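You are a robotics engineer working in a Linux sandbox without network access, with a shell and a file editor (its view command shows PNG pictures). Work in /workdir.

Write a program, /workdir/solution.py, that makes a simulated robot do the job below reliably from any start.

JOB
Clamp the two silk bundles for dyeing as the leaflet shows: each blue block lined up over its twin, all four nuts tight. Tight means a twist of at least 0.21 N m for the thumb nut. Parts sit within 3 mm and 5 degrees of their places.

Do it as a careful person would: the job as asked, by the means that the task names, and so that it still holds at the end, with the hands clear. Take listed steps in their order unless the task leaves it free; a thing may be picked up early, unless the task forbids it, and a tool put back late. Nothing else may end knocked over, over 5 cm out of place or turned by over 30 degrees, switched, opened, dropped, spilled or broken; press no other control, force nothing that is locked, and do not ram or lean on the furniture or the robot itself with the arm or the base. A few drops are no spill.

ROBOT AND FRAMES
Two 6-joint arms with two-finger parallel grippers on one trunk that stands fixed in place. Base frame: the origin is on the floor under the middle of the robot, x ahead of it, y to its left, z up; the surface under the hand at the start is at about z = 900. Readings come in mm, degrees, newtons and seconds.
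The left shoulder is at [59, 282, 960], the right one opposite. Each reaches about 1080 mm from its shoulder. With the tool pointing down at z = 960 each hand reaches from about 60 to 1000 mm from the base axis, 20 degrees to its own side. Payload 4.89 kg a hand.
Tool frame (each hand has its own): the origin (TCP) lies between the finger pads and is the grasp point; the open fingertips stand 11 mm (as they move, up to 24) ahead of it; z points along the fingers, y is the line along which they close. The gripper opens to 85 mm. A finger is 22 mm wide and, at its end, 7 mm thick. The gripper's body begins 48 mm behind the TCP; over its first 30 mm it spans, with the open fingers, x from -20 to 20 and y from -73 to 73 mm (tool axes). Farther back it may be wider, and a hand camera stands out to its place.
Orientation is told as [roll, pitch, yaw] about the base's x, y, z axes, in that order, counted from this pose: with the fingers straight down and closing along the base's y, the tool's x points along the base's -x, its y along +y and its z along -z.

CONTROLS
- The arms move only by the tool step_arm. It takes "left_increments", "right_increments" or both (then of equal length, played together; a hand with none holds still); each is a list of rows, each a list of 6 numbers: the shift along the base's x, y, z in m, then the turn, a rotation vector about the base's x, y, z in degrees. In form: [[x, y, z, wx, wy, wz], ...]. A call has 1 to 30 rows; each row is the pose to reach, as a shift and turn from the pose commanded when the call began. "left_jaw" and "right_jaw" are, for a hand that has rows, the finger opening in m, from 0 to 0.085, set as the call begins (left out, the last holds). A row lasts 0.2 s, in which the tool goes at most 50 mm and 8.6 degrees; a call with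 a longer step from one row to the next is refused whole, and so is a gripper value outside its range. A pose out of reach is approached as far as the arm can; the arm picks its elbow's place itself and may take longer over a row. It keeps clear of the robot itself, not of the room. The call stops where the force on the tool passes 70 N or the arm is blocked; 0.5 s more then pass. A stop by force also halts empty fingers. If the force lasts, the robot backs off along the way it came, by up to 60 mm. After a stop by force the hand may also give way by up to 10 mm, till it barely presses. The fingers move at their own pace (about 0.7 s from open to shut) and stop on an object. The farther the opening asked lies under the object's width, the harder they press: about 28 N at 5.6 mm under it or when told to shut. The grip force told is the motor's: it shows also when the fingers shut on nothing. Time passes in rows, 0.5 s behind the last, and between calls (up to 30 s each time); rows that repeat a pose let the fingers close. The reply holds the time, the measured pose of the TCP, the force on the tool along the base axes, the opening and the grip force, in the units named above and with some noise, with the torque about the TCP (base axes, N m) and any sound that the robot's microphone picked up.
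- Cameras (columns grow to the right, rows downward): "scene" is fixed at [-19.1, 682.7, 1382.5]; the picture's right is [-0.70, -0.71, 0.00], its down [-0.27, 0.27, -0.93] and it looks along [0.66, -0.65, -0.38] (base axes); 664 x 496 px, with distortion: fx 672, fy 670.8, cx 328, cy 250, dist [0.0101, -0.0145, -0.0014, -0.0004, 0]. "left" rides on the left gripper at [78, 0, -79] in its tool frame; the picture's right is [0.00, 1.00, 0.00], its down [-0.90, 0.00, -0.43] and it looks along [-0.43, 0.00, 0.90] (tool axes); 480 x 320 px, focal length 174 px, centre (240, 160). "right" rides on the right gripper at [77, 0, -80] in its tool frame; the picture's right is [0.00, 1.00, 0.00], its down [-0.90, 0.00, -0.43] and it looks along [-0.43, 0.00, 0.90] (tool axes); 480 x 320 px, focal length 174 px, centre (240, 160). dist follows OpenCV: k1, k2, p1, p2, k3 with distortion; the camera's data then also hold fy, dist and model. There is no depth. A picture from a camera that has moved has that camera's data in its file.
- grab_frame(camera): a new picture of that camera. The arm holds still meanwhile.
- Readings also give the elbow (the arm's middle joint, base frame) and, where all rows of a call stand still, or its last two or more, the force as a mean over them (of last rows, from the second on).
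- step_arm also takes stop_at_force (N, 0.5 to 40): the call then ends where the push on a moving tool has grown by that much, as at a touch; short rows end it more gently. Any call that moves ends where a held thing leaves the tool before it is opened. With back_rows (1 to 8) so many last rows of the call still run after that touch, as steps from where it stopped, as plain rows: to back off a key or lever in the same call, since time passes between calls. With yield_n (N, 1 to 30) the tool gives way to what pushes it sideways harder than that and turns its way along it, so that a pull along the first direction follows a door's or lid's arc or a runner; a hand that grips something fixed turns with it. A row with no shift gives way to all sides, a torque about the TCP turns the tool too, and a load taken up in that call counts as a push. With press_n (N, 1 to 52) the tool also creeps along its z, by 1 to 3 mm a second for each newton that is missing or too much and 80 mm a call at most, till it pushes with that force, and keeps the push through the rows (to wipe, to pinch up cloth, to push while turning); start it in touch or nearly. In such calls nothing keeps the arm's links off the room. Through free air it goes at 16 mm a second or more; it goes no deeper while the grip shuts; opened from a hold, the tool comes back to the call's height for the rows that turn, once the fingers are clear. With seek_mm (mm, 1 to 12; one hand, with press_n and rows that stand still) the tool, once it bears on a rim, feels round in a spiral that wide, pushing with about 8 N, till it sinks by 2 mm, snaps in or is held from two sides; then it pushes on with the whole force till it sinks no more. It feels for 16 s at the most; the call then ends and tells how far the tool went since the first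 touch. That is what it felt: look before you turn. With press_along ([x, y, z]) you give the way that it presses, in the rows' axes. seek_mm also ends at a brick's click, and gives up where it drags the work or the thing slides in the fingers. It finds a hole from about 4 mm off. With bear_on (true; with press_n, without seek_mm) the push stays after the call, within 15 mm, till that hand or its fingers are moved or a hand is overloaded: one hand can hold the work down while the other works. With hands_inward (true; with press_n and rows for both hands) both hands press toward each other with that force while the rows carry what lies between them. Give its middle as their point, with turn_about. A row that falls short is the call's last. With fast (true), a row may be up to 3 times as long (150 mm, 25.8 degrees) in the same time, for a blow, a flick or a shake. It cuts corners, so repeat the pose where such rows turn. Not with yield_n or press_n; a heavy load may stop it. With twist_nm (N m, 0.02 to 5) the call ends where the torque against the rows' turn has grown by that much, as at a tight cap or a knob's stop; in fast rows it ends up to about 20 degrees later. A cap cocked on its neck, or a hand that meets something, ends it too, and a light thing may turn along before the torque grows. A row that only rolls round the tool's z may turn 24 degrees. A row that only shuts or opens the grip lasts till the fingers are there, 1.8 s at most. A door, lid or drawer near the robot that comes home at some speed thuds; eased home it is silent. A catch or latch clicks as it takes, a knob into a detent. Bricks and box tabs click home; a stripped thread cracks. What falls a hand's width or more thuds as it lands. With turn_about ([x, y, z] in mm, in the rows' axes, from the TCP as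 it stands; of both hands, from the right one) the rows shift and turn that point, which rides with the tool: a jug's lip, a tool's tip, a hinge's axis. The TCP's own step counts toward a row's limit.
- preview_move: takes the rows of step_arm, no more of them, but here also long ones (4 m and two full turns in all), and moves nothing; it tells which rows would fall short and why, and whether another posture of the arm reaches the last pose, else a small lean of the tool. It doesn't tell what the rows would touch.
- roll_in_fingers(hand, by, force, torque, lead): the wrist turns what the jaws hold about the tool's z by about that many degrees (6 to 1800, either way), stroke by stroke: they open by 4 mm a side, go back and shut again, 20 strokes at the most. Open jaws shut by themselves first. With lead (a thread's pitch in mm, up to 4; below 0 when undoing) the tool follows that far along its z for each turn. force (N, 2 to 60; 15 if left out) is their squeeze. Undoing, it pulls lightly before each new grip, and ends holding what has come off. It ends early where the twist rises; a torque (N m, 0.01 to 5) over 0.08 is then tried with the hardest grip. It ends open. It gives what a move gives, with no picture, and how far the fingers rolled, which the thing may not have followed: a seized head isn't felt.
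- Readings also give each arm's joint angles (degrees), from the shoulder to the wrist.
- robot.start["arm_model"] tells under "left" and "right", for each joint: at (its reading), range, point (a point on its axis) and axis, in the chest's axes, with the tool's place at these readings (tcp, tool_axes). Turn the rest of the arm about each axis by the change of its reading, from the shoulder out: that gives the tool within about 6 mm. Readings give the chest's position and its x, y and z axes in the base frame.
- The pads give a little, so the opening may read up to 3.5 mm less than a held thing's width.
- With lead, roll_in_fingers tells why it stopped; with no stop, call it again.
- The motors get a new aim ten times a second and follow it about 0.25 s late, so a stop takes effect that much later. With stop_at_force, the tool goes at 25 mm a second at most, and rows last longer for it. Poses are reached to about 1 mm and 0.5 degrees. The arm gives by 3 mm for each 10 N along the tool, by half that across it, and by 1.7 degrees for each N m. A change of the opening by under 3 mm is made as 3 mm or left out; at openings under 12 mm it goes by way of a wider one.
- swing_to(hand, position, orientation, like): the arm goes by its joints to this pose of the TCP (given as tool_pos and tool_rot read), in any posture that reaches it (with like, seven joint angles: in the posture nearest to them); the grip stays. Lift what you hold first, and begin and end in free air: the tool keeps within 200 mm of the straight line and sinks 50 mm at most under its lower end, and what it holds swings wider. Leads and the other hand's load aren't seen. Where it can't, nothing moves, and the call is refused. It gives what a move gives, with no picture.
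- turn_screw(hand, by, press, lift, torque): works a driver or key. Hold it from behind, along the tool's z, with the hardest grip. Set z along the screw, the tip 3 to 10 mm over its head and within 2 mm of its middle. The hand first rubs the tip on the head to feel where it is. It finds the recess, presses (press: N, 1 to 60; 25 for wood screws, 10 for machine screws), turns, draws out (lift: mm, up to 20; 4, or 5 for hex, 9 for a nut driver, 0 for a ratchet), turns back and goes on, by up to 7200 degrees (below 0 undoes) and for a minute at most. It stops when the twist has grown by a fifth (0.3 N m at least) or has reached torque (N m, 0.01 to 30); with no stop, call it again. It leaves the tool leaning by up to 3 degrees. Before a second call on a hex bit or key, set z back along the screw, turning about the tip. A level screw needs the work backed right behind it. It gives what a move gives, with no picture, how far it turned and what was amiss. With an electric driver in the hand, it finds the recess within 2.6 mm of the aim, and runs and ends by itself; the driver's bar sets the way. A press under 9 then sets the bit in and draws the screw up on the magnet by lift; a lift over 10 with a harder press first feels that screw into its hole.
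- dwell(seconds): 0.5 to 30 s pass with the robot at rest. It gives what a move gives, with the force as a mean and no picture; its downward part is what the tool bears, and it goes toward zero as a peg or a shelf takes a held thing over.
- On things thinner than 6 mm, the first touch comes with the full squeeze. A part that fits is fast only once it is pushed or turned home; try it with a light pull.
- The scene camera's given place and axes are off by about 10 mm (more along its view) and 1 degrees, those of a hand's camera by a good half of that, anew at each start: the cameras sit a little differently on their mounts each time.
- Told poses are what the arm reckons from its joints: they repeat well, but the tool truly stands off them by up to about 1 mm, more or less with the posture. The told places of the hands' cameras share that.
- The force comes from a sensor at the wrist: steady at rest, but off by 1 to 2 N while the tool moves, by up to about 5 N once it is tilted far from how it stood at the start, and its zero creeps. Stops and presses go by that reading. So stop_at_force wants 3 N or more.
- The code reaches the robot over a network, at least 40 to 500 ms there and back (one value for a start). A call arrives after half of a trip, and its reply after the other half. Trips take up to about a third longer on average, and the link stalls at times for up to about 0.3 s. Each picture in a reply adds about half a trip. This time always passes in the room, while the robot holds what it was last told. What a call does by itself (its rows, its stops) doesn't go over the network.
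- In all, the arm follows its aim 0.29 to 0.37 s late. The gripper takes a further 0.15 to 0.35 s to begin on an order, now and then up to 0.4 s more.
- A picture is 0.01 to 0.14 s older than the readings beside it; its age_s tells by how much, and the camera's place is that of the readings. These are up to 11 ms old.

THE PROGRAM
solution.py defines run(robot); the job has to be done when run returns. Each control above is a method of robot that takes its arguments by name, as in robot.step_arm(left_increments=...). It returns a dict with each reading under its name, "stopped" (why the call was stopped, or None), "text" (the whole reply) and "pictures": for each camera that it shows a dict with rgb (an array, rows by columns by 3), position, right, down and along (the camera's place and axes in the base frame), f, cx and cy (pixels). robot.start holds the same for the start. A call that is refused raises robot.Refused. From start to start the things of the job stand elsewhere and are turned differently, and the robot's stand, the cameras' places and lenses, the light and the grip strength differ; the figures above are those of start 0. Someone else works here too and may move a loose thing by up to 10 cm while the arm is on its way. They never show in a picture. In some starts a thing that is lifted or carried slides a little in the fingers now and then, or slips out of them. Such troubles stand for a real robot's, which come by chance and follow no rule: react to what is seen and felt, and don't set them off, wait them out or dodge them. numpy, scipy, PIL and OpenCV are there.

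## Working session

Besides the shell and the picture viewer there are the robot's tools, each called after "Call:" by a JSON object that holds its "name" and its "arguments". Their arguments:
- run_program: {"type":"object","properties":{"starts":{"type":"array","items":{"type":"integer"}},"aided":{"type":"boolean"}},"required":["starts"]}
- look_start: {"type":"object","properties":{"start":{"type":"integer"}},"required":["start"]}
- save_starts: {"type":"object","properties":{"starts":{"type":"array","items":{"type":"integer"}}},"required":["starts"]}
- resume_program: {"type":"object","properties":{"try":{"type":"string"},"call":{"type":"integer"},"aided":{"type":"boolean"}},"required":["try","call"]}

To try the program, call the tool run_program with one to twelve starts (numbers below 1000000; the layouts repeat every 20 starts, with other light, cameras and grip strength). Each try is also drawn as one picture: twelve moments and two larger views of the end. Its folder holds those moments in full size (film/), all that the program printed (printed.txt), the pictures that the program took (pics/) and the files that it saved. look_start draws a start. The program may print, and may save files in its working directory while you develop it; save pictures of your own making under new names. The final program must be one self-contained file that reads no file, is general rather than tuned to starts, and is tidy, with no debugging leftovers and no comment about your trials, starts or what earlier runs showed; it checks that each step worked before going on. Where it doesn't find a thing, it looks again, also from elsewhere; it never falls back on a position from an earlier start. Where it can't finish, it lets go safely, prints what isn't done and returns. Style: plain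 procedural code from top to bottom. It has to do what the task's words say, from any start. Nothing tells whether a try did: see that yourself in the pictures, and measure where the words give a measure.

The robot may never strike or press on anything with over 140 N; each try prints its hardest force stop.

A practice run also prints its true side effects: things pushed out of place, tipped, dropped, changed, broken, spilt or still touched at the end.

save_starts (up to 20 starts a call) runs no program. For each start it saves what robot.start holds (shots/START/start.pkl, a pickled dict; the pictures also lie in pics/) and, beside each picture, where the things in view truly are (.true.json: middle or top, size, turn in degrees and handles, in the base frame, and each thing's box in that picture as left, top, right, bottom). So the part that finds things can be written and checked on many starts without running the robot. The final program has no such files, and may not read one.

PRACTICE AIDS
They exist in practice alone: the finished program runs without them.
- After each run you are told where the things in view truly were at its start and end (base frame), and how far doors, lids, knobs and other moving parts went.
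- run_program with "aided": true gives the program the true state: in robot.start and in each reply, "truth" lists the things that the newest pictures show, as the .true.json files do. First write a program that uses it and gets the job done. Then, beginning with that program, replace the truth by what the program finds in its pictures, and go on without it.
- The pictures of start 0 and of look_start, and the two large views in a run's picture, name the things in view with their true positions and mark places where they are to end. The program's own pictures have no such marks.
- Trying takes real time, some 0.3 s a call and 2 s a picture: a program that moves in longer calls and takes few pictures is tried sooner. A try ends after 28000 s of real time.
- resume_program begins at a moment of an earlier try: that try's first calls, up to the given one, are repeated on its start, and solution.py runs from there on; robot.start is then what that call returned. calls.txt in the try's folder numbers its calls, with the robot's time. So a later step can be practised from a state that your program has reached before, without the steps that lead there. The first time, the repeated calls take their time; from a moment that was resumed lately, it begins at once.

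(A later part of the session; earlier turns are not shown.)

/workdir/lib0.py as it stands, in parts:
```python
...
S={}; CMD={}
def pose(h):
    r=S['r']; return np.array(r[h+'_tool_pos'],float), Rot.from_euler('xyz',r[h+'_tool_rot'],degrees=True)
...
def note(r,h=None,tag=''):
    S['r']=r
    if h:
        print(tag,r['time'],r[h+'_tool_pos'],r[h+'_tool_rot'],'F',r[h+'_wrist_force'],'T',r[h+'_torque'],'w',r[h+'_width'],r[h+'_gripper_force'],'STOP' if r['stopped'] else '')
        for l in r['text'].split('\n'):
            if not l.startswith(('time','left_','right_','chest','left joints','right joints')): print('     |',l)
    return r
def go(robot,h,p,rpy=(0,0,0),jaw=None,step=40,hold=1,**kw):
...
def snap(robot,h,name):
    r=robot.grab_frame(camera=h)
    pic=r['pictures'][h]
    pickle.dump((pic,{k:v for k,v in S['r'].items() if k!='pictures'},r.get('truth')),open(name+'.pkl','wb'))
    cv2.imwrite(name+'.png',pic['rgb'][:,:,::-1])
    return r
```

View /workdir/v/a.png

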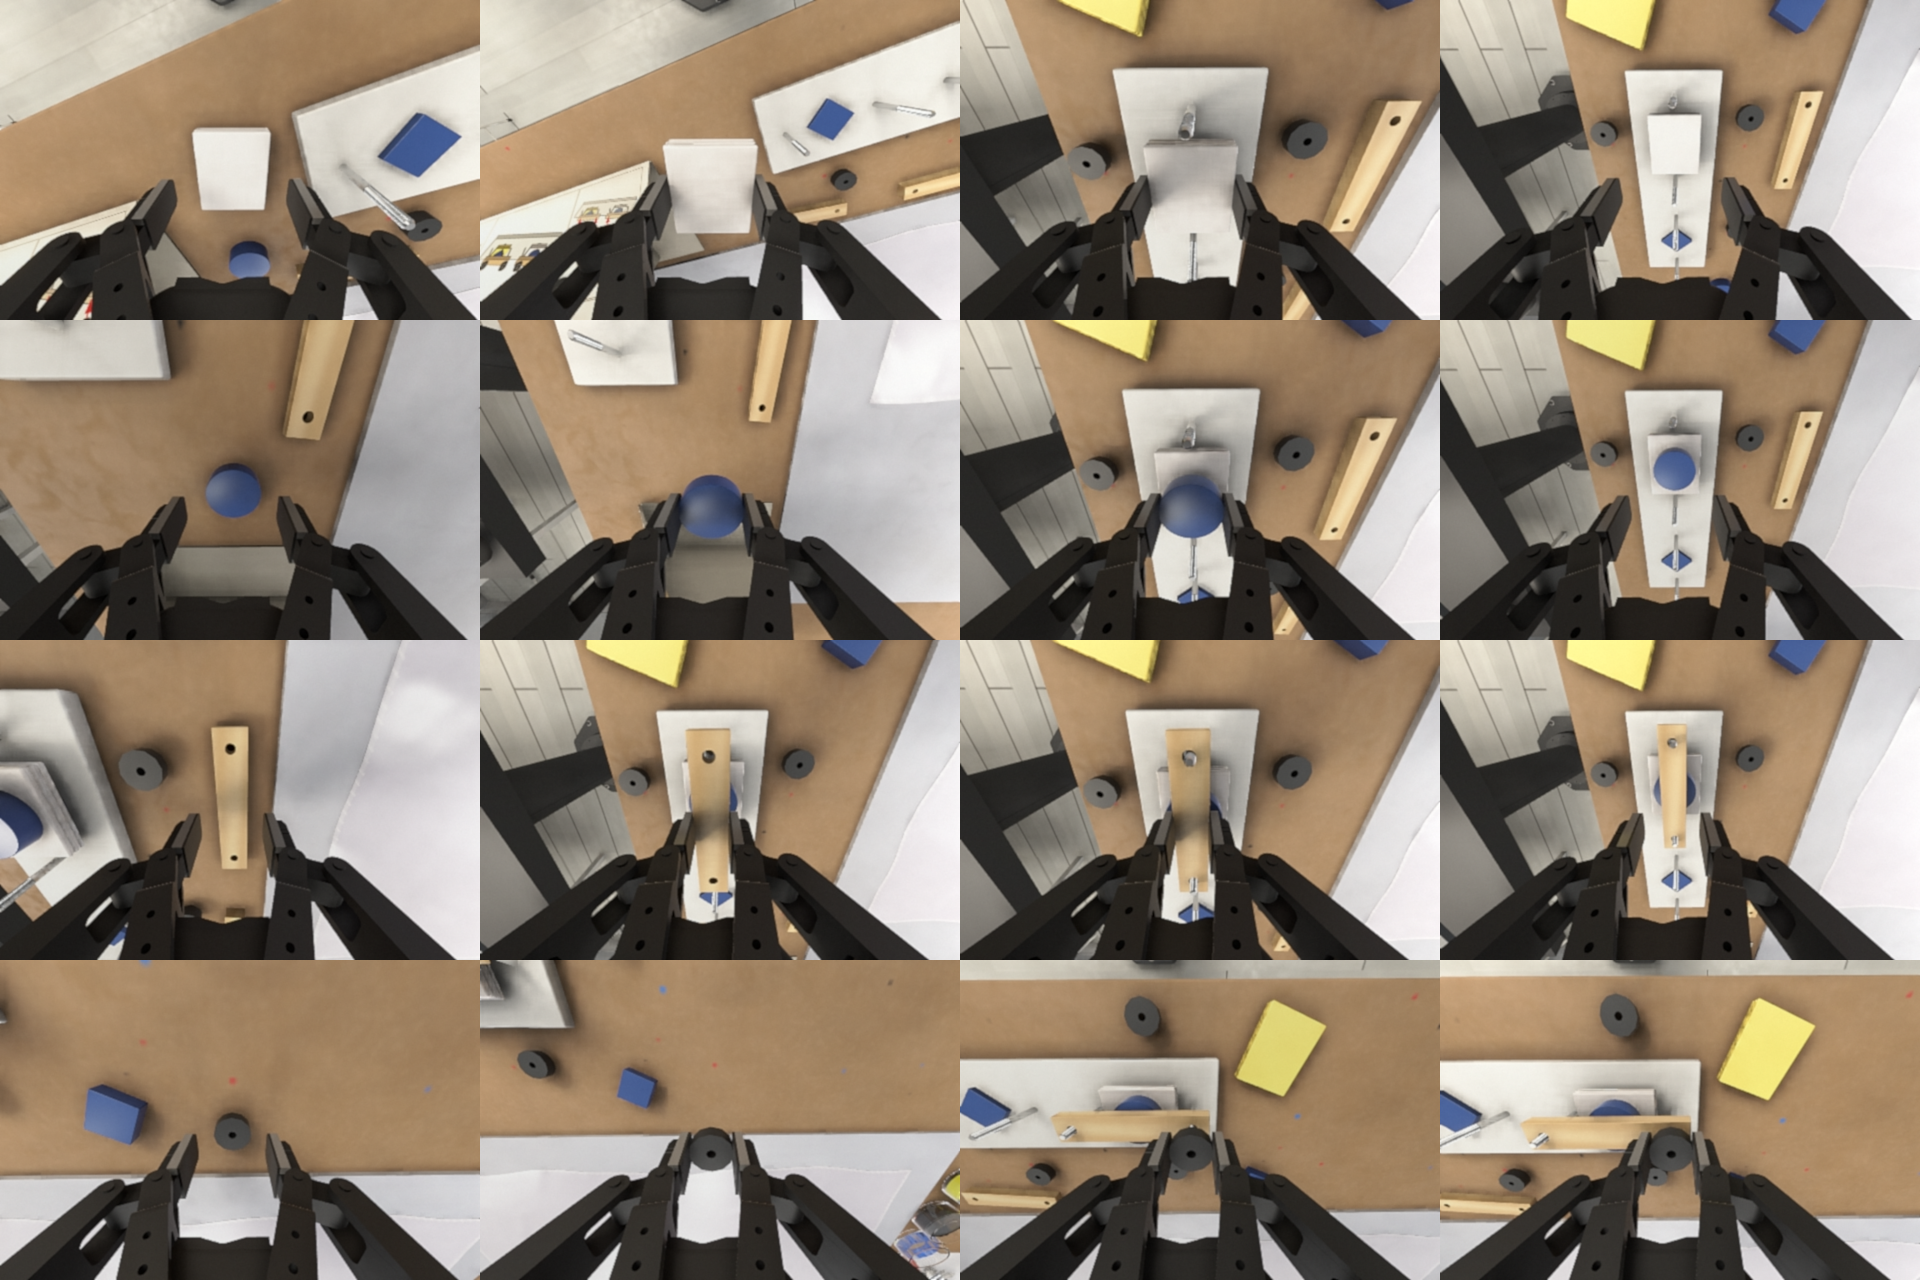

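```bash
cd /workdir; cat lib0.py > solution.py; cat >> solution.py <<'E'
def tr(robot,h,name):
    r=snap(robot,h,name)
    print([(t['name'],t['centre'],t['yaw'],t['tilt']) for t in r['truth'] if t['centre'][2]>910 and t['centre'][2]<1000])
def run(robot):
    S['r']=robot.dwell(seconds=0.5)
    for h in('left','right'): CMD[h]=pose(h)
    L='left'
    for k in range(8):
        r=note(robot.roll_in_fingers(hand=L,by=360,lead=1.0,torque=0.3),L,'roll')
        if k==0: print(r['text'], r.keys())
        tr(robot,L,f'r{k}')
        if r['stopped']: break
E
```

```text
(no output)
```

Call:
{"name": "resume_program", "arguments": {"try": "runs/005_start0", "call": 59, "aided": true}}

```text
start 0: the program ran to its end; ended at 347 s after 17 calls; force stops 0; side effects: none; picture: runs/006_start0/film.png
truly, at the start (base frame, mm): dye clamp base middle [605.0, 70.0, 936.0], turned -90.0 degrees; white silk bundle middle [583.0, -147.0, 907.0], turned -20.0 degrees; round resist block middle [694.0, -171.0, 907.0], turned -180.0 degrees; clamp bar middle [755.0, 145.0, 906.0], turned -90.0 degrees; yellow silk bundle middle [551.0, 287.0, 907.0], turned 159.0 degrees; square resist block middle [721.0, 285.0, 907.0], turned -161.0 degrees; clamp bar middle [750.0, -63.0, 906.0], turned -95.0 degrees; thumb nut middle [734.0, 378.0, 908.0], turned 92.0 degrees; thumb nut middle [520.0, 162.0, 908.0], turned -93.0 degrees; thumb nut middle [692.0, 180.0, 908.0], turned 97.0 degrees; thumb nut middle [700.0, -1.0, 908.0], turned -179.0 degrees; dyeing leaflet middle [679.0, -450.0, 1033.0], turned -90.0 degrees
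truly, at the end (base frame, mm): dye clamp base middle [605.0, 71.0, 936.0], turned -90.0 degrees; white silk bundle middle [605.0, 154.0, 928.0], turned -90.0 degrees; round resist block middle [606.0, 152.0, 942.0], turned -180.0 degrees; clamp bar middle [604.0, 155.0, 957.0], turned -90.0 degrees; yellow silk bundle middle [551.0, 287.0, 907.0], turned 159.0 degrees; square resist block middle [721.0, 285.0, 907.0], turned -161.0 degrees; clamp bar middle [750.0, -63.0, 906.0], turned -95.0 degrees; thumb nut middle [605.0, 206.0, 968.0], turned 113.0 degrees; thumb nut middle [520.0, 162.0, 908.0], turned -93.0 degrees; thumb nut middle [692.0, 180.0, 908.0], turned 97.0 degrees; thumb nut middle [700.0, -1.0, 908.0], turned -179.0 degrees; dyeing leaflet middle [679.0, -450.0, 1033.0], turned -90.0 degrees
5.0, 974.0], 92.0, 0)]
roll 188.5 [605.0, 204.7, 991.2] [1.2, 0.5, 0.3] F [-0.7, -0.2, 0.2] T [0.04, -0.11, -0.02] w 44.8 0.1 
     | fingers rolled: 360.0
     | strokes: 4
[('dye clamp base', [605.0, 70.0, 936.0], -90.0, 0), ('white silk bundle', [605.0, 154.0, 928.0], -90.0, 0), ('round resist block', [605.0, 155.0, 942.0], -180.0, 0), ('clamp bar', [604.0, 155.0, 956.0], -90.0, 0), ('thumb nut', [605.0, 205.0, 973.0], 94.0, 0)]
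roll 219.5 [604.8, 204.6, 989.4] [1.5, 0.5, 0.3] F [-0.5, 0.5, 0.4] T [-0.05, -0.09, 0.0] w 44.8 0.0 
     | fingers rolled: 360.0
     | strokes: 4
[('dye clamp base', [605.0, 70.0, 936.0], -90.0, 0), ('white silk bundle', [605.0, 154.0, 928.0], -90.0, 0), ('round resist block', [605.0, 155.0, 942.0], -180.0, 0), ('clamp bar', [604.0, 156.0, 956.0], -90.0, 0), ('thumb nut', [605.0, 205.0, 972.0], 95.0, 0)]
roll 251.1 [604.0, 205.1, 988.2] [1.4, 0.6, 0.4] F [-0.5, 0.7, 0.1] T [-0.08, -0.07, 0.0] w 44.5 0.1 
     | fingers rolled: 360.0
     | strokes: 4
[('dye clamp base', [605.0, 71.0, 936.0], -90.0, 0), ('white silk bundle', [605.0, 155.0, 928.0], -90.0, 0), ('round resist block', [605.0, 155.0, 942.0], -180.0, 0), ('clamp bar', [604.0, 156.0, 956.0], -90.0, 0), ('thumb nut', [604.0, 206.0, 971.0], 98.0, 0)]
roll 282.2 [604.7, 205.0, 986.8] [2.1, 1.1, 0.4] F [-0.4, 0.0, -0.1] T [0.01, -0.08, -0.02] w 44.2 0.1 
     | fingers rolled: 360.0
     | strokes: 4
[('dye clamp base', [605.0, 71.0, 936.0], -90.0, 0), ('white silk bundle', [605.0, 155.0, 928.0], -90.0, 0), ('round resist block', [605.0, 155.0, 942.0], -180.0, 0), ('clamp bar', [604.0, 156.0, 956.0], -90.0, 0), ('thumb nut', [605.0, 206.0, 970.0], 102.0, 0)]
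roll 314.4 [605.1, 205.1, 986.7] [2.2, 0.9, 0.7] F [-0.5, 0.3, 0.5] T [-0.05, -0.08, -0.03] w 44.2 0.0 
     | fingers rolled: 360.0
     | strokes: 4
[('dye clamp base', [605.0, 71.0, 936.0], -90.0, 0), ('white silk bundle', [605.0, 155.0, 928.0], -90.0, 0), ('round resist block', [605.0, 152.0, 942.0], -180.0, 0), ('clamp bar', [604.0, 155.0, 957.0], -90.0, 2), ('thumb nut', [605.0, 206.0, 969.0], 113.0, 0)]
roll 346.0 [605.0, 204.9, 986.5] [2.0, 1.1, 0.4] F [-0.5, 0.2, 0.2] T [-0.02, -0.09, -0.02] w 41.9 0.0 
     | fingers rolled: 360.0
     | strokes: 4
[('dye clamp base', [605.0, 71.0, 936.0], -90.0, 0), ('white silk bundle', [605.0, 154.0, 928.0], -90.0, 0), ('round resist block', [606.0, 152.0, 942.0], -180.0, 0), ('clamp bar', [604.0, 155.0, 957.0], -90.0, 5), ('thumb nut', [605.0, 206.0, 968.0], 113.0, 0)]
```

```bash
cd /workdir; cut -c1-250 runs/006_start0/printed.txt | head -36; cat runs/006_start0/calls.txt | tail -5
```

```text
roll 127.1 [605.0, 204.8, 993.3] [0.5, 0.0, -0.1] F [-0.6, 0.3, -0.3] T [-0.03, -0.1, 0.0] w 44.8 0.1 
     | fingers rolled: 360.0
     | strokes: 4
time: 127.1
left_tool_pos: [605.0, 204.8, 993.3]
left_tool_rot: [0.5, 0.0, -0.1]
left_wrist_force: [-0.6, 0.3, -0.3]
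left_mean force: [-0.37, 0.13, -0.26]
left_torque: [-0.03, -0.1, 0.0]
left_width: 44.8
left_gripper_force: 0.1
left_joint angles: [8.5, 14.1, 0.0, 96.3, 110.3, 90.4, 8.4]
left_elbow: [162.0, 398.0, 1371.9]
right_tool_pos: [399.6, -399.6, 1249.9]
right_tool_rot: [0.0, -0.1, 0.0]
right_wrist_force: [0.4, 0.2, 0.7]
right_mean force: [0.22, 0.42, 0.53]
right_torque: [-0.04, 0.04, -0.01]
right_width: 85.1
right_gripper_force: 0.1
right_joint angles: [-19.8, -21.4, 0.0, 91.1, 69.7, 90.0, -19.8]
right_elbow: [-83.0, -361.1, 1356.0]
chest position: [-0.0, 0.0, 960.1]
chest axes: [[1.0, 0.0, 0.0], [0.0, 1.0, 0.0], [0.0, 0.0, 1.0]]
fingers rolled: 360.0
strokes: 4 dict_keys(['stopped', 'text', 'time', 'left_tool_pos', 'left_tool_rot', 'left_wrist_force', 'left_mean force', 'left_torque', 'left_width', 'left_gripper_force', 'left_joint angles', 'left_elbow', 'right_tool_pos', 'right_tool_rot', 'right
[('dye clamp base', [605.0, 70.0, 936.0], -90.0, 0), ('white silk bundle', [605.0, 154.0, 928.0], -90.0, 0), ('round resist block', [605.0, 155.0, 942.0], -180.0, 0), ('clamp bar', [604.0, 155.0, 956.0], -90.0, 0), ('thumb nut', [605.0, 205.0, 975.0]
roll 157.2 [604.7, 204.8, 992.3] [0.9, 0.5, -0.1] F [-0.2, 0.6, 0.4] T [-0.08, -0.03, -0.01] w 44.8 0.0 
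     | fingers rolled: 360.0
     | strokes: 4
[('dye clamp base', [605.0, 70.0, 936.0], -90.0, 0), ('white silk bundle', [605.0, 154.0, 928.0], -90.0, 0), ('round resist block', [605.0, 155.0, 942.0], -180.0, 0), ('clamp bar', [604.0, 155.0, 956.0], -90.0, 0), ('thumb nut', [605.0, 205.0, 974.0]
roll 188.5 [605.0, 204.7, 991.2] [1.2, 0.5, 0.3] F [-0.7, -0.2, 0.2] T [0.04, -0.11, -0.02] w 44.8 0.1 
     | fingers rolled: 360.0
     | strokes: 4
[('dye clamp base', [605.0, 70.0, 936.0], -90.0, 0), ('white silk bundle', [605.0, 154.0, 928.0], -90.0, 0), ('round resist block', [605.0, 155.0, 942.0], -180.0, 0), ('clamp bar', [604.0, 155.0, 956.0], -90.0, 0), ('thumb nut', [605.0, 205.0, 973.0]
roll 219.5 [604.8, 204.6, 989.4] [1.5, 0.5, 0.3] F [-0.5, 0.5, 0.4] T [-0.05, -0.09, 0.0] w 44.8 0.0 
72 282.4 s grab_frame
73 314.4 s roll_in_fingers
74 314.6 s grab_frame
75 346.0 s roll_in_fingers
76 346.3 s grab_frame
```

View /workdir/runs/006_start0/film.png

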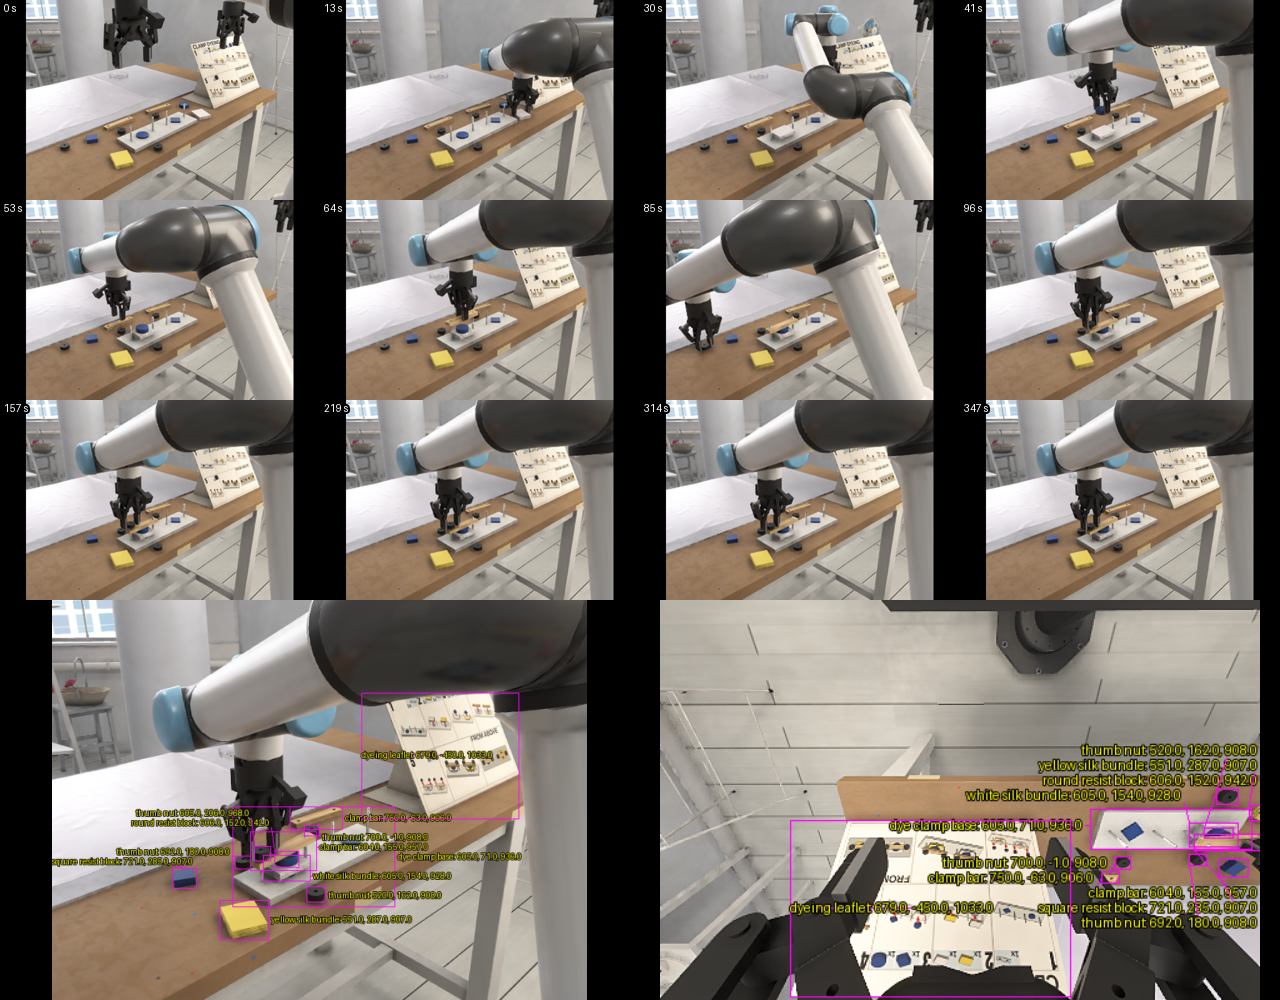

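```bash
cd /workdir; cat >> lib0.py <<'E'
def tip(w): return np.interp(w,[0,12,30,44,56,70,85],[23.9,24.2,23.5,22.2,19.9,16.6,11.1])
def tr(robot,h,name):
    r=snap(robot,h,name)
    print('  TRUE',[(t['name'].split()[-1],[int(c) for c in t['centre']],int(t['yaw']),t['tilt']) for t in r['truth'] if t['centre'][2]>910 and t['centre'][2]<1000])
def yaw_of(h): return CMD[h][1].as_euler('xyz',degrees=True)[2]
def roll(robot,h,by,jaw=None,wait=0,step=23,dz=0,hold=0,**kw):
    n=int(np.ceil(abs(by)/step))
    rows=[[0]*6]*wait+[[0,0,dz*k/n/1000,0,0,by*k/n] for k in range(1,n+1)]
    rows+=[rows[-1]]*hold
    a={h+'_increments':rows}
    if jaw is not None: a[h+'_jaw']=jaw/1000
    r=note(robot.step_arm(**a,**kw),h,'roll %d'%by)
    CMD[h]=(CMD[h][0]+[0,0,dz],Rot.from_euler('z',by,degrees=True)*CMD[h][1])
    if r['stopped']: CMD[h]=(CMD[h][0],Rot.from_euler('z',pose(h)[1].as_euler('xyz',degrees=True)[2],degrees=True))
    return r
E
cat lib0.py > solution.py; cat >> solution.py <<'E'
def down(robot,L,name):
    roll(robot,L,-150,dz=-0.4)
    for k in range(5):
        roll(robot,L,300,jaw=40,wait=4)
        go(robot,L,CMD[L][0]-[0,0,0.83],(0,0,yaw_of(L)),hold=0)
        roll(robot,L,-300,jaw=20,wait=5,twist_nm=0.1)
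    tr(robot,L,name)
def run(robot):
    S['r']=robot.dwell(seconds=0.5)
    for h in('left','right'): CMD[h]=pose(h)
    L='left'
    down(robot,L,'a')
    roll(robot,L,150,jaw=40,wait=4)
    go(robot,L,[605,205,1030])
    go(robot,L,[692,180,1030],jaw=50)
    go(robot,L,[692,180,927.5])
    go(robot,L,[692,180,927.5],jaw=20,hold=4)
    go(robot,L,[692,180,1030])
    go(robot,L,[605,105,1030])
    go(robot,L,[605,105,1005])
    go(robot,L,[605,105,985],step=2,stop_at_force=5)
    down(robot,L,'b')
    roll(robot,L,300,jaw=40,wait=4)
    go(robot,L,CMD[L][0],(0,0,yaw_of(L)),jaw=20,hold=4)
    for k in range(10):
        roll(robot,L,-30,step=10,hold=1,twist_nm=0.1)
    tr(robot,L,'c')
E
```

```text
(no output)
```

Call:
{"name": "resume_program", "arguments": {"try": "runs/005_start0", "call": 59, "aided": true}}

```text
start 0: the program ran to its end; ended at 278 s after 57 calls; force stops 0; side effects: clamp nut2 is still touched; picture: runs/007_start0/film.png
truly, at the start (base frame, mm): dye clamp base middle [605.0, 70.0, 936.0], turned -90.0 degrees; white silk bundle middle [583.0, -147.0, 907.0], turned -20.0 degrees; round resist block middle [694.0, -171.0, 907.0], turned -180.0 degrees; clamp bar middle [755.0, 145.0, 906.0], turned -90.0 degrees; yellow silk bundle middle [551.0, 287.0, 907.0], turned 159.0 degrees; square resist block middle [721.0, 285.0, 907.0], turned -161.0 degrees; clamp bar middle [750.0, -63.0, 906.0], turned -95.0 degrees; thumb nut middle [734.0, 378.0, 908.0], turned 92.0 degrees; thumb nut middle [520.0, 162.0, 908.0], turned -93.0 degrees; thumb nut middle [692.0, 180.0, 908.0], turned 97.0 degrees; thumb nut middle [700.0, -1.0, 908.0], turned -179.0 degrees; dyeing leaflet middle [679.0, -450.0, 1033.0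], turned -90.0 degrees
truly, at the end (base frame, mm): dye clamp base middle [602.0, 69.0, 936.0], turned -92.0 degrees; white silk bundle middle [605.0, 153.0, 928.0], turned -92.0 degrees; round resist block middle [606.0, 154.0, 942.0], turned 179.0 degrees; clamp bar middle [605.0, 155.0, 956.0], turned -91.0 degrees; yellow silk bundle middle [551.0, 287.0, 907.0], turned 159.0 degrees; square resist block middle [721.0, 285.0, 907.0], turned -161.0 degrees; clamp bar middle [750.0, -63.0, 906.0], turned -95.0 degrees; thumb nut middle [606.0, 204.0, 971.0], turned -116.0 degrees; thumb nut middle [520.0, 162.0, 908.0], turned -93.0 degrees; thumb nut middle [603.0, 104.0, 971.0], turned 21.0 degrees; thumb nut middle [700.0, -1.0, 908.0], turned -179.0 degrees; dyeing leaflet middle [679.0, -450.0, 1033.0], turned -90.0 degrees
[-0.8, -0.4, 0.1] T [0.01, -0.13, 0.02] w 30.1 25.7 
roll 300 231.0 [604.8, 105.0, 992.2] [0.4, 0.1, 150.2] F [-0.7, 0.3, 0.7] T [-0.01, -0.11, -0.02] w 40.0 0.0 
go [605.  104.6 991.6]  232.1 [604.7, 105.0, 992.2] [0.3, 0.1, 150.1] F [-0.8, 0.2, 0.7] T [0.0, -0.13, -0.02] w 40.0 0.0 
roll -300 240.0 [604.8, 105.2, 990.6] [0.4, 0.2, -149.7] F [-0.7, -0.2, 0.4] T [0.02, -0.14, -0.04] w 29.1 27.7 
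roll 300 245.8 [605.0, 105.0, 992.0] [0.4, 0.1, 149.9] F [-0.6, 0.3, 0.4] T [-0.03, -0.09, 0.0] w 40.0 0.1 
go [605.  104.6 990.7]  246.9 [604.9, 105.2, 990.9] [0.4, 0.1, 149.9] F [-0.8, 0.1, 0.2] T [0.01, -0.12, 0.0] w 40.0 0.1 
roll -300 253.0 [604.6, 104.7, 990.4] [0.0, 0.1, -150.1] F [0.8, -0.8, 0.3] T [-0.09, -0.11, 0.03] w 27.5 27.6 
  TRUE [('base', [600, 67, 936], -91, 0), ('bundle', [602, 151, 928], -91, 0), ('block', [602, 152, 942], 179, 0), ('bar', [601, 153, 956], -91, 0), ('nut', [602, 202, 971], -115, 0), ('nut', [600, 102, 971], -38, 0)]
roll 300 258.3 [604.6, 104.9, 991.3] [0.2, 0.0, 150.0] F [-0.3, 0.5, 0.3] T [-0.05, -0.04, -0.02] w 40.0 0.1 
go [605.  104.6 990.7]  260.8 [604.0, 103.7, 992.0] [0.4, 0.0, 150.0] F [-2.7, -2.3, 1.8] T [-0.11, -0.07, -0.01] w 29.4 24.2 
roll -30 262.6 [603.9, 103.5, 991.9] [0.4, 0.0, 120.1] F [-5.2, -3.1, 2.5] T [-0.04, -0.2, 0.03] w 29.4 24.2 
roll -30 264.3 [603.6, 103.9, 991.8] [0.5, 0.2, 90.1] F [-4.7, -2.9, 2.5] T [-0.07, -0.02, 0.02] w 29.4 23.6 
roll -30 266.0 [603.7, 104.7, 991.7] [0.4, 0.1, 60.1] F [-5.3, -0.5, 3.0] T [-0.05, 0.0, 0.03] w 29.4 23.8 
roll -30 267.7 [603.3, 105.6, 991.5] [0.4, 0.2, 30.1] F [-5.7, 1.2, 2.9] T [0.16, 0.05, 0.02] w 29.4 24.0 
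roll -30 269.4 [604.0, 106.3, 991.7] [0.4, 0.2, 0.1] F [-3.4, 3.8, 2.8] T [-0.09, -0.06, 0.02] w 29.4 24.4 
roll -30 271.1 [604.7, 106.6, 991.5] [0.4, 0.2, -29.9] F [-1.0, 4.3, 0.5] T [-0.04, -0.12, 0.03] w 29.4 24.2 
roll -30 272.8 [605.1, 106.5, 991.4] [0.3, 0.5, -59.9] F [0.1, 3.9, 0.2] T [0.14, -0.3, 0.03] w 29.4 24.1 
roll -30 274.5 [605.7, 106.0, 991.2] [0.2, 0.3, -89.8] F [1.2, 2.2, 0.7] T [0.01, -0.27, 0.03] w 29.4 24.0 
roll -30 276.2 [605.8, 105.1, 991.1] [0.2, 0.3, -119.8] F [2.0, 2.0, 0.7] T [0.06, -0.01, 0.01] w 29.4 24.0 
roll -30 277.9 [605.4, 104.9, 991.1] [0.1, 0.4, -150.0] F [2.9, -0.2, 0.4] T [0.12, -0.08, 0.02] w 29.4 23.4 
  TRUE [('base', [602, 69, 936], -92, 0), ('bundle', [605, 153, 928], -92, 0), ('block', [606, 154, 942], 179, 0), ('bar', [605, 155, 956], -91, 0), ('nut', [606, 204, 971], -116, 0), ('nut', [603, 104, 971], 21, 0)]
```

```bash
cd /workdir; cut -c1-200 runs/007_start0/printed.txt | grep -v '^go' | head -40
```

```text
roll -150 99.8 [605.2, 204.9, 993.5] [0.1, 0.1, -149.9] F [1.0, 0.7, -0.6] T [0.05, -0.04, 0.04] w 30.1 27.0 
roll 300 104.7 [604.8, 204.6, 993.5] [0.3, 0.0, 150.0] F [-0.1, -0.2, -0.4] T [0.04, -0.02, -0.01] w 39.7 0.0 
roll -300 113.2 [604.9, 204.4, 992.6] [0.0, 0.3, -150.1] F [-0.1, -0.7, -1.1] T [0.01, -0.02, 0.0] w 28.2 26.4 
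roll 300 119.3 [605.2, 204.6, 993.0] [0.2, -0.1, 149.7] F [-0.5, -0.2, -0.2] T [0.06, -0.08, 0.0] w 40.0 0.1 
roll -300 127.6 [604.9, 204.7, 991.6] [0.2, 0.0, -150.1] F [-0.2, -0.7, -0.3] T [0.02, -0.01, 0.04] w 29.4 23.5 
roll 300 132.5 [605.1, 204.6, 992.5] [0.2, 0.2, 150.2] F [-0.2, 0.4, -0.1] T [-0.04, -0.05, 0.01] w 40.3 0.0 
roll -300 139.6 [604.9, 204.6, 990.8] [0.1, 0.1, -150.0] F [-0.4, 0.3, 0.0] T [-0.03, -0.07, 0.03] w 29.4 23.6 
roll 300 144.6 [604.9, 204.6, 991.2] [-0.1, 0.0, 150.0] F [-0.3, 0.5, 0.1] T [-0.05, -0.04, 0.0] w 39.7 0.0 
roll -300 152.0 [605.1, 204.6, 989.7] [-0.1, -0.1, -150.2] F [-0.4, 0.5, 0.2] T [-0.04, -0.11, 0.04] w 28.2 27.4 
roll 300 156.9 [605.1, 204.7, 990.0] [0.1, 0.1, 149.9] F [-0.5, 0.4, 0.0] T [-0.03, -0.09, -0.01] w 40.0 0.0 
roll -300 166.4 [605.1, 204.6, 988.8] [0.0, 0.1, -149.9] F [-0.3, -0.3, -1.2] T [0.0, -0.02, 0.01] w 29.4 22.9 
  TRUE [('base', [605, 70, 937], -90, 0), ('bundle', [605, 154, 928], -90, 0), ('block', [605, 155, 943], -180, 0), ('bar', [604, 155, 956], -90, 0), ('nut', [605, 205, 972], -114, 0)]
roll 150 170.2 [605.0, 204.6, 990.8] [-0.1, -0.1, -0.1] F [-0.6, 0.7, 0.1] T [-0.09, -0.08, -0.01] w 40.3 0.0 
     | stopped in row 8 (left hand): the force on the tool changed by as much as was asked; the commanded pose now lies on the row's line, as far along as the tool got
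roll -150 187.8 [604.9, 104.5, 994.9] [0.0, 0.0, -149.7] F [0.0, 0.5, 0.1] T [0.08, 0.09, 0.03] w 29.4 23.4 
roll 300 192.8 [605.0, 104.6, 994.8] [0.2, -0.1, 150.3] F [-0.2, 0.1, 0.6] T [0.0, -0.02, 0.0] w 39.7 0.0 
roll -300 200.9 [605.0, 104.7, 993.1] [0.3, 0.0, -149.8] F [-0.7, 0.3, -2.3] T [-0.05, -0.08, 0.04] w 27.5 27.0 
roll 300 205.8 [604.5, 105.0, 995.4] [0.3, 0.1, 150.3] F [-1.0, -0.1, -0.2] T [0.03, -0.14, -0.02] w 39.7 0.2 
roll -300 214.6 [606.2, 104.5, 992.9] [0.3, 0.4, -150.0] F [2.7, -1.7, 0.3] T [-0.03, -0.1, 0.04] w 28.8 27.7 
roll 300 219.4 [604.9, 105.2, 993.4] [0.4, 0.2, 150.2] F [-0.5, 0.5, 0.4] T [-0.08, -0.08, -0.02] w 40.6 0.1 
roll -300 226.1 [604.6, 104.8, 991.9] [0.4, 0.3, -150.0] F [-0.8, -0.4, 0.1] T [0.01, -0.13, 0.02] w 30.1 25.7 
roll 300 231.0 [604.8, 105.0, 992.2] [0.4, 0.1, 150.2] F [-0.7, 0.3, 0.7] T [-0.01, -0.11, -0.02] w 40.0 0.0 
roll -300 240.0 [604.8, 105.2, 990.6] [0.4, 0.2, -149.7] F [-0.7, -0.2, 0.4] T [0.02, -0.14, -0.04] w 29.1 27.7 
roll 300 245.8 [605.0, 105.0, 992.0] [0.4, 0.1, 149.9] F [-0.6, 0.3, 0.4] T [-0.03, -0.09, 0.0] w 40.0 0.1 
roll -300 253.0 [604.6, 104.7, 990.4] [0.0, 0.1, -150.1] F [0.8, -0.8, 0.3] T [-0.09, -0.11, 0.03] w 27.5 27.6 
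  TRUE [('base', [600, 67, 936], -91, 0), ('bundle', [602, 151, 928], -91, 0), ('block', [602, 152, 942], 179, 0), ('bar', [601, 153, 956], -91, 0), ('nut', [602, 202, 971], -115, 0), ('nut', [600, 10
roll 300 258.3 [604.6, 104.9, 991.3] [0.2, 0.0, 150.0] F [-0.3, 0.5, 0.3] T [-0.05, -0.04, -0.02] w 40.0 0.1 
roll -30 262.6 [603.9, 103.5, 991.9] [0.4, 0.0, 120.1] F [-5.2, -3.1, 2.5] T [-0.04, -0.2, 0.03] w 29.4 24.2 
roll -30 264.3 [603.6, 103.9, 991.8] [0.5, 0.2, 90.1] F [-4.7, -2.9, 2.5] T [-0.07, -0.02, 0.02] w 29.4 23.6 
roll -30 266.0 [603.7, 104.7, 991.7] [0.4, 0.1, 60.1] F [-5.3, -0.5, 3.0] T [-0.05, 0.0, 0.03] w 29.4 23.8 
roll -30 267.7 [603.3, 105.6, 991.5] [0.4, 0.2, 30.1] F [-5.7, 1.2, 2.9] T [0.16, 0.05, 0.02] w 29.4 24.0 
roll -30 269.4 [604.0, 106.3, 991.7] [0.4, 0.2, 0.1] F [-3.4, 3.8, 2.8] T [-0.09, -0.06, 0.02] w 29.4 24.4 
roll -30 271.1 [604.7, 106.6, 991.5] [0.4, 0.2, -29.9] F [-1.0, 4.3, 0.5] T [-0.04, -0.12, 0.03] w 29.4 24.2 
roll -30 272.8 [605.1, 106.5, 991.4] [0.3, 0.5, -59.9] F [0.1, 3.9, 0.2] T [0.14, -0.3, 0.03] w 29.4 24.1 
roll -30 274.5 [605.7, 106.0, 991.2] [0.2, 0.3, -89.8] F [1.2, 2.2, 0.7] T [0.01, -0.27, 0.03] w 29.4 24.0 
roll -30 276.2 [605.8, 105.1, 991.1] [0.2, 0.3, -119.8] F [2.0, 2.0, 0.7] T [0.06, -0.01, 0.01] w 29.4 24.0 
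roll -30 277.9 [605.4, 104.9, 991.1] [0.1, 0.4, -150.0] F [2.9, -0.2, 0.4] T [0.12, -0.08, 0.02] w 29.4 23.4 
  TRUE [('base', [602, 69, 936], -92, 0), ('bundle', [605, 153, 928], -92, 0), ('block', [606, 154, 942], 179, 0), ('bar', [605, 155, 956], -91, 0), ('nut', [606, 204, 971], -116, 0), ('nut', [603, 10
```

```bash
cd /workdir; cat lib0.py > solution.py; cat >> solution.py <<'E'
def run(robot):
    S['r']=robot.dwell(seconds=0.5)
    for h in('left','right'): CMD[h]=pose(h)
    L='left';R='right'
    CMD[L]=(np.array([605,104.6,990.7]),Rot.from_euler('z',-150,degrees=True))
    roll(robot,L,300,jaw=42,wait=4)
    go(robot,R,[630,-80,1100],jaw=0)
    go(robot,R,[630,-80,950])
    go(robot,R,[630,-80,930],step=2,stop_at_force=4)
    go(robot,R,CMD[R][0],hold=6,press_n=25,bear_on=True)
    tr(robot,L,'a')
    go(robot,L,[605,104,1030],(0,0,150))
    go(robot,L,[606.5,204,1030],(0,0,150))
    go(robot,L,[606.5,204,990.5],(0,0,150))
    go(robot,L,CMD[L][0],(0,0,yaw_of(L)),jaw=20,hold=4)
    for k in range(5):
        roll(robot,L,-60,step=15,hold=1,twist_nm=0.1)
    tr(robot,L,'b')
    roll(robot,L,150-yaw_of(L),jaw=42,wait=4)
    go(robot,L,[606.5,204,1030],(0,0,150))
    go(robot,L,[603,104,1030],(0,0,150))
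    go(robot,L,[603,104,990],(0,0,150))
    for j in range(2):
        go(robot,L,CMD[L][0],(0,0,yaw_of(L)),jaw=20,hold=4)
        for k in range(10):
            r=roll(robot,L,-30,step=10,hold=2,twist_nm=0.25)
            if r['stopped'] or abs(r['left_torque'][2])>0.4: break
        tr(robot,L,'c')
        print(r['right_wrist_force'])
        if k<9: break
        roll(robot,L,150-yaw_of(L),jaw=42,wait=4)
E
```

```text
(no output)
```

Call:
{"name": "resume_program", "arguments": {"try": "runs/007_start0", "call": 116, "aided": true}}

```text
start 0: the program ran to its end; ended at 358 s after 38 calls; force stops 0; side effects: clamp base is still touched; clamp nut2 is still touched; picture: runs/008_start0/film.png
truly, at the start (base frame, mm): dye clamp base middle [605.0, 70.0, 936.0], turned -90.0 degrees; white silk bundle middle [583.0, -147.0, 907.0], turned -20.0 degrees; round resist block middle [694.0, -171.0, 907.0], turned -180.0 degrees; clamp bar middle [755.0, 145.0, 906.0], turned -90.0 degrees; yellow silk bundle middle [551.0, 287.0, 907.0], turned 159.0 degrees; square resist block middle [721.0, 285.0, 907.0], turned -161.0 degrees; clamp bar middle [750.0, -63.0, 906.0], turned -95.0 degrees; thumb nut middle [734.0, 378.0, 908.0], turned 92.0 degrees; thumb nut middle [520.0, 162.0, 908.0], turned -93.0 degrees; thumb nut middle [692.0, 180.0, 908.0], turned 97.0 degrees; thumb nut middle [700.0, -1.0, 908.0], turned -179.0 degrees; dyeing leaflet middle [679.0, -450.0, 1033.0], turned -90.0 degrees
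truly, at the end (base frame, mm): dye clamp base middle [602.0, 69.0, 936.0], turned -92.0 degrees; white silk bundle middle [605.0, 153.0, 928.0], turned -92.0 degrees; round resist block middle [606.0, 154.0, 942.0], turned 179.0 degrees; clamp bar middle [605.0, 154.0, 956.0], turned -91.0 degrees; yellow silk bundle middle [551.0, 287.0, 907.0], turned 159.0 degrees; square resist block middle [721.0, 285.0, 907.0], turned -161.0 degrees; clamp bar middle [750.0, -63.0, 906.0], turned -95.0 degrees; thumb nut middle [606.0, 204.0, 970.0], turned -55.0 degrees; thumb nut middle [520.0, 162.0, 908.0], turned -93.0 degrees; thumb nut middle [603.0, 104.0, 970.0], turned 24.0 degrees; thumb nut middle [700.0, -1.0, 908.0], turned -179.0 degrees; dyeing leaflet middle [679.0, -450.0, 1033.0], turned -90.0 degrees
1030.]  321.9 [603.3, 104.9, 1030.4] [0.2, -0.1, 149.7] F [-0.5, 0.6, 0.6] T [-0.06, -0.08, -0.02] w 41.9 0.1 
go [603. 104. 990.]  324.1 [603.5, 104.2, 990.7] [0.2, 0.0, 149.7] F [-0.8, -0.2, 0.5] T [0.04, -0.12, 0.0] w 41.9 0.0 
go [603. 104. 990.]  326.7 [603.2, 104.0, 990.3] [0.3, -0.1, 149.7] F [-2.6, 0.9, 0.5] T [0.01, -0.06, -0.04] w 29.4 24.7 
roll -30 328.6 [603.4, 104.2, 990.2] [0.2, 0.0, 120.0] F [2.1, 0.0, 0.9] T [-0.11, -0.01, 0.01] w 29.4 24.8 
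roll -30 330.5 [603.5, 104.3, 989.9] [0.3, 0.0, 89.8] F [2.0, -0.5, 1.0] T [-0.01, -0.12, 0.04] w 29.4 25.4 
roll -30 332.4 [603.8, 104.2, 989.8] [0.4, -0.1, 60.0] F [2.4, -0.8, 0.4] T [0.05, -0.1, 0.01] w 29.4 25.0 
roll -30 334.3 [603.9, 103.9, 989.8] [0.4, -0.3, 29.7] F [1.9, -0.8, 0.8] T [0.03, -0.14, 0.02] w 29.4 24.5 
roll -30 336.2 [603.9, 103.8, 989.8] [0.2, -0.3, -0.3] F [4.4, -2.9, 0.7] T [0.13, -0.19, 0.02] w 29.4 24.8 
roll -30 338.1 [603.8, 103.5, 989.8] [0.3, -0.2, -30.0] F [2.4, -2.9, 0.8] T [-0.24, -0.11, 0.01] w 29.4 24.5 
roll -30 340.1 [603.6, 103.5, 989.7] [0.3, -0.4, -60.1] F [2.1, -4.2, 0.7] T [-0.16, -0.27, 0.01] w 29.4 25.2 
roll -30 342.0 [603.4, 103.5, 989.6] [0.3, -0.4, -90.2] F [-0.2, -2.8, 0.2] T [0.01, -0.16, 0.01] w 29.4 25.1 
roll -30 343.9 [603.3, 103.4, 989.5] [0.2, -0.3, -120.0] F [-0.8, -2.3, 0.7] T [-0.02, -0.12, 0.01] w 29.4 24.9 
roll -30 345.9 [603.2, 103.5, 989.4] [0.1, -0.1, -150.1] F [-0.8, -3.0, 0.8] T [0.02, -0.14, 0.01] w 29.4 24.8 
  TRUE [('base', [602, 69, 936], -92, 0), ('bundle', [606, 153, 928], -92, 0), ('block', [606, 154, 942], 179, 0), ('bar', [605, 155, 956], -91, 0), ('nut', [606, 204, 970], -56, 0), ('nut', [603, 104, 970], 82, 0)]
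[-4.8, -2.1, 26.2]
roll 299 351.2 [602.9, 104.1, 990.9] [0.3, 0.1, 149.9] F [-0.5, -0.4, 0.4] T [0.06, -0.09, -0.01] w 41.6 0.1 
go [603. 104. 990.]  353.5 [603.6, 103.8, 990.3] [0.3, 0.2, 149.8] F [-0.9, -2.8, 0.8] T [0.01, -0.09, -0.01] w 27.5 27.4 
roll -30 355.4 [603.6, 103.7, 990.2] [0.2, 0.1, 119.9] F [-1.0, -2.4, 0.6] T [-0.02, -0.11, 0.06] w 27.5 27.2 
roll -30 357.2 [603.6, 103.6, 990.2] [0.1, 0.1, 91.1] F [0.5, -0.5, 0.7] T [0.02, -0.16, -0.11] w 27.5 27.3 STOP
     | stopped in row 4 (left hand): the torque grew by the amount asked; the commanded pose is now the measured one
  TRUE [('base', [602, 69, 936], -92, 0), ('bundle', [605, 153, 928], -92, 0), ('block', [606, 154, 942], 179, 0), ('bar', [605, 154, 956], -91, 0), ('nut', [606, 204, 970], -55, 0), ('nut', [603, 104, 970], 24, 0)]
[-4.6, -2.3, 26.0]
```

```bash
cd /workdir; cut -c1-220 runs/008_start0/printed.txt | head -24
```

```text
roll 300 284.5 [605.2, 104.8, 990.9] [0.3, 0.0, 150.0] F [-0.6, -0.1, 0.5] T [0.03, -0.09, -0.01] w 42.9 0.1 
go [ 630.  -80. 1100.]  287.8 [629.9, -80.3, 1100.0] [0.0, 0.0, -0.1] F [0.1, -0.4, 0.9] T [0.04, 0.02, -0.01] w 0.0 22.3 
go [630. -80. 950.]  289.8 [630.3, -80.0, 950.4] [0.0, -0.1, -0.1] F [0.4, 0.3, 0.5] T [-0.05, 0.07, 0.01] w 0.0 22.3 
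go [630. -80. 930.] {'stop_at_force': 4} 292.2 [630.1, -80.0, 939.1] [0.0, -0.1, -0.1] F [0.4, 0.4, 1.6] T [-0.06, 0.04, -0.01] w 0.0 18.1 STOP
     | stopped in row 8 (right hand): the force on the tool changed by as much as was asked; the commanded pose now lies on the row's line, as far along as the tool got
go [630.1 -80.  939.1] {'press_n': 25, 'bear_on': True} 294.5 [630.0, -80.1, 939.0] [0.1, -0.2, -0.1] F [-4.3, -2.3, 25.9] T [-0.11, 0.3, -0.02] w 0.0 18.2 
  TRUE [('base', [602, 69, 936], -92, 0), ('bundle', [605, 153, 928], -92, 0), ('block', [606, 154, 942], 179, 0), ('bar', [605, 155, 956], -91, 0), ('nut', [606, 204, 971], -116, 0), ('nut', [603, 104, 971], 21, 0)]
go [ 605.  104. 1030.]  297.2 [605.0, 104.6, 1030.0] [0.2, 0.0, 149.9] F [-0.8, -0.4, 0.1] T [0.07, -0.13, -0.02] w 42.2 0.0 
go [ 606.5  204.  1030. ]  298.9 [606.6, 204.5, 1030.0] [0.3, 0.0, 149.9] F [-0.4, -0.4, 0.6] T [0.07, -0.08, -0.02] w 42.2 0.0 
go [606.5 204.  990.5]  300.2 [607.2, 204.5, 990.6] [0.2, 0.0, 149.9] F [-0.6, 0.2, 0.5] T [-0.01, -0.1, -0.01] w 42.2 0.1 
go [606.5 204.  990.5]  302.5 [606.0, 203.9, 991.4] [0.3, 0.1, 149.8] F [-1.7, -1.9, 1.1] T [-0.09, -0.05, -0.03] w 30.1 25.8 
roll -60 304.4 [605.9, 203.7, 991.3] [0.1, -0.1, 89.9] F [-4.1, 0.4, 2.3] T [-0.08, -0.12, 0.02] w 30.1 25.8 
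roll -60 306.4 [606.0, 203.7, 991.1] [0.1, 0.0, 29.8] F [-3.9, 0.7, 2.9] T [-0.2, -0.04, 0.01] w 30.1 25.8 
roll -60 308.3 [606.0, 203.7, 990.9] [0.3, 0.2, -30.0] F [-3.8, -0.1, 2.2] T [-0.06, -0.07, 0.01] w 30.1 25.8 
roll -60 310.2 [606.2, 203.8, 990.5] [0.5, 0.1, -89.9] F [-3.2, 0.3, 0.6] T [-0.07, -0.1, 0.01] w 30.1 25.3 
roll -60 312.1 [606.3, 204.0, 990.4] [0.5, -0.1, -150.2] F [-1.8, -2.0, 0.7] T [-0.01, -0.05, 0.02] w 30.1 25.1 
  TRUE [('base', [602, 69, 936], -92, 0), ('bundle', [606, 153, 928], -92, 0), ('block', [606, 154, 942], 179, 0), ('bar', [605, 155, 956], -91, 0), ('nut', [606, 204, 970], -55, 0), ('nut', [603, 104, 971], 21, 0)]
roll 299 318.7 [607.3, 205.2, 991.3] [0.2, -0.1, 149.7] F [-0.7, 0.2, 0.8] T [-0.01, -0.12, -0.02] w 41.9 0.0 
go [ 606.5  204.  1030. ]  320.2 [606.7, 204.9, 1030.9] [0.2, -0.1, 149.7] F [-0.8, 0.3, -0.3] T [-0.05, -0.14, -0.02] w 41.9 0.1 
go [ 603.  104. 1030.]  321.9 [603.3, 104.9, 1030.4] [0.2, -0.1, 149.7] F [-0.5, 0.6, 0.6] T [-0.06, -0.08, -0.02] w 41.9 0.1 
go [603. 104. 990.]  324.1 [603.5, 104.2, 990.7] [0.2, 0.0, 149.7] F [-0.8, -0.2, 0.5] T [0.04, -0.12, 0.0] w 41.9 0.0 
go [603. 104. 990.]  326.7 [603.2, 104.0, 990.3] [0.3, -0.1, 149.7] F [-2.6, 0.9, 0.5] T [0.01, -0.06, -0.04] w 29.4 24.7 
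roll -30 328.6 [603.4, 104.2, 990.2] [0.2, 0.0, 120.0] F [2.1, 0.0, 0.9] T [-0.11, -0.01, 0.01] w 29.4 24.8 
roll -30 330.5 [603.5, 104.3, 989.9] [0.3, 0.0, 89.8] F [2.0, -0.5, 1.0] T [-0.01, -0.12, 0.04] w 29.4 25.4 
```

```bash
cd /workdir; cat lib0.py > solution.py; cat >> solution.py <<'E'
def run(robot):
    S['r']=robot.dwell(seconds=0.5)
    for h in('left','right'): CMD[h]=pose(h)
    L='left';R='right'
    for k in range(14):
        r=roll(robot,L,-2,hold=3)
        if r['left_torque'][2]>0.33: break
    tr(robot,L,'a')
    roll(robot,L,150-yaw_of(L),jaw=42,wait=4)
    go(robot,L,[603,104,1030],(0,0,150))
    go(robot,L,[606.2,204,1030],(0,0,150))
    go(robot,L,[606.2,204,990],(0,0,150))
    go(robot,L,CMD[L][0],(0,0,yaw_of(L)),jaw=0,hold=4)
    for k in range(20):
        r=roll(robot,L,-2,hold=3)
        if r['left_torque'][2]>0.6: break
    tr(robot,L,'b')
E
```

```text
(no output)
```

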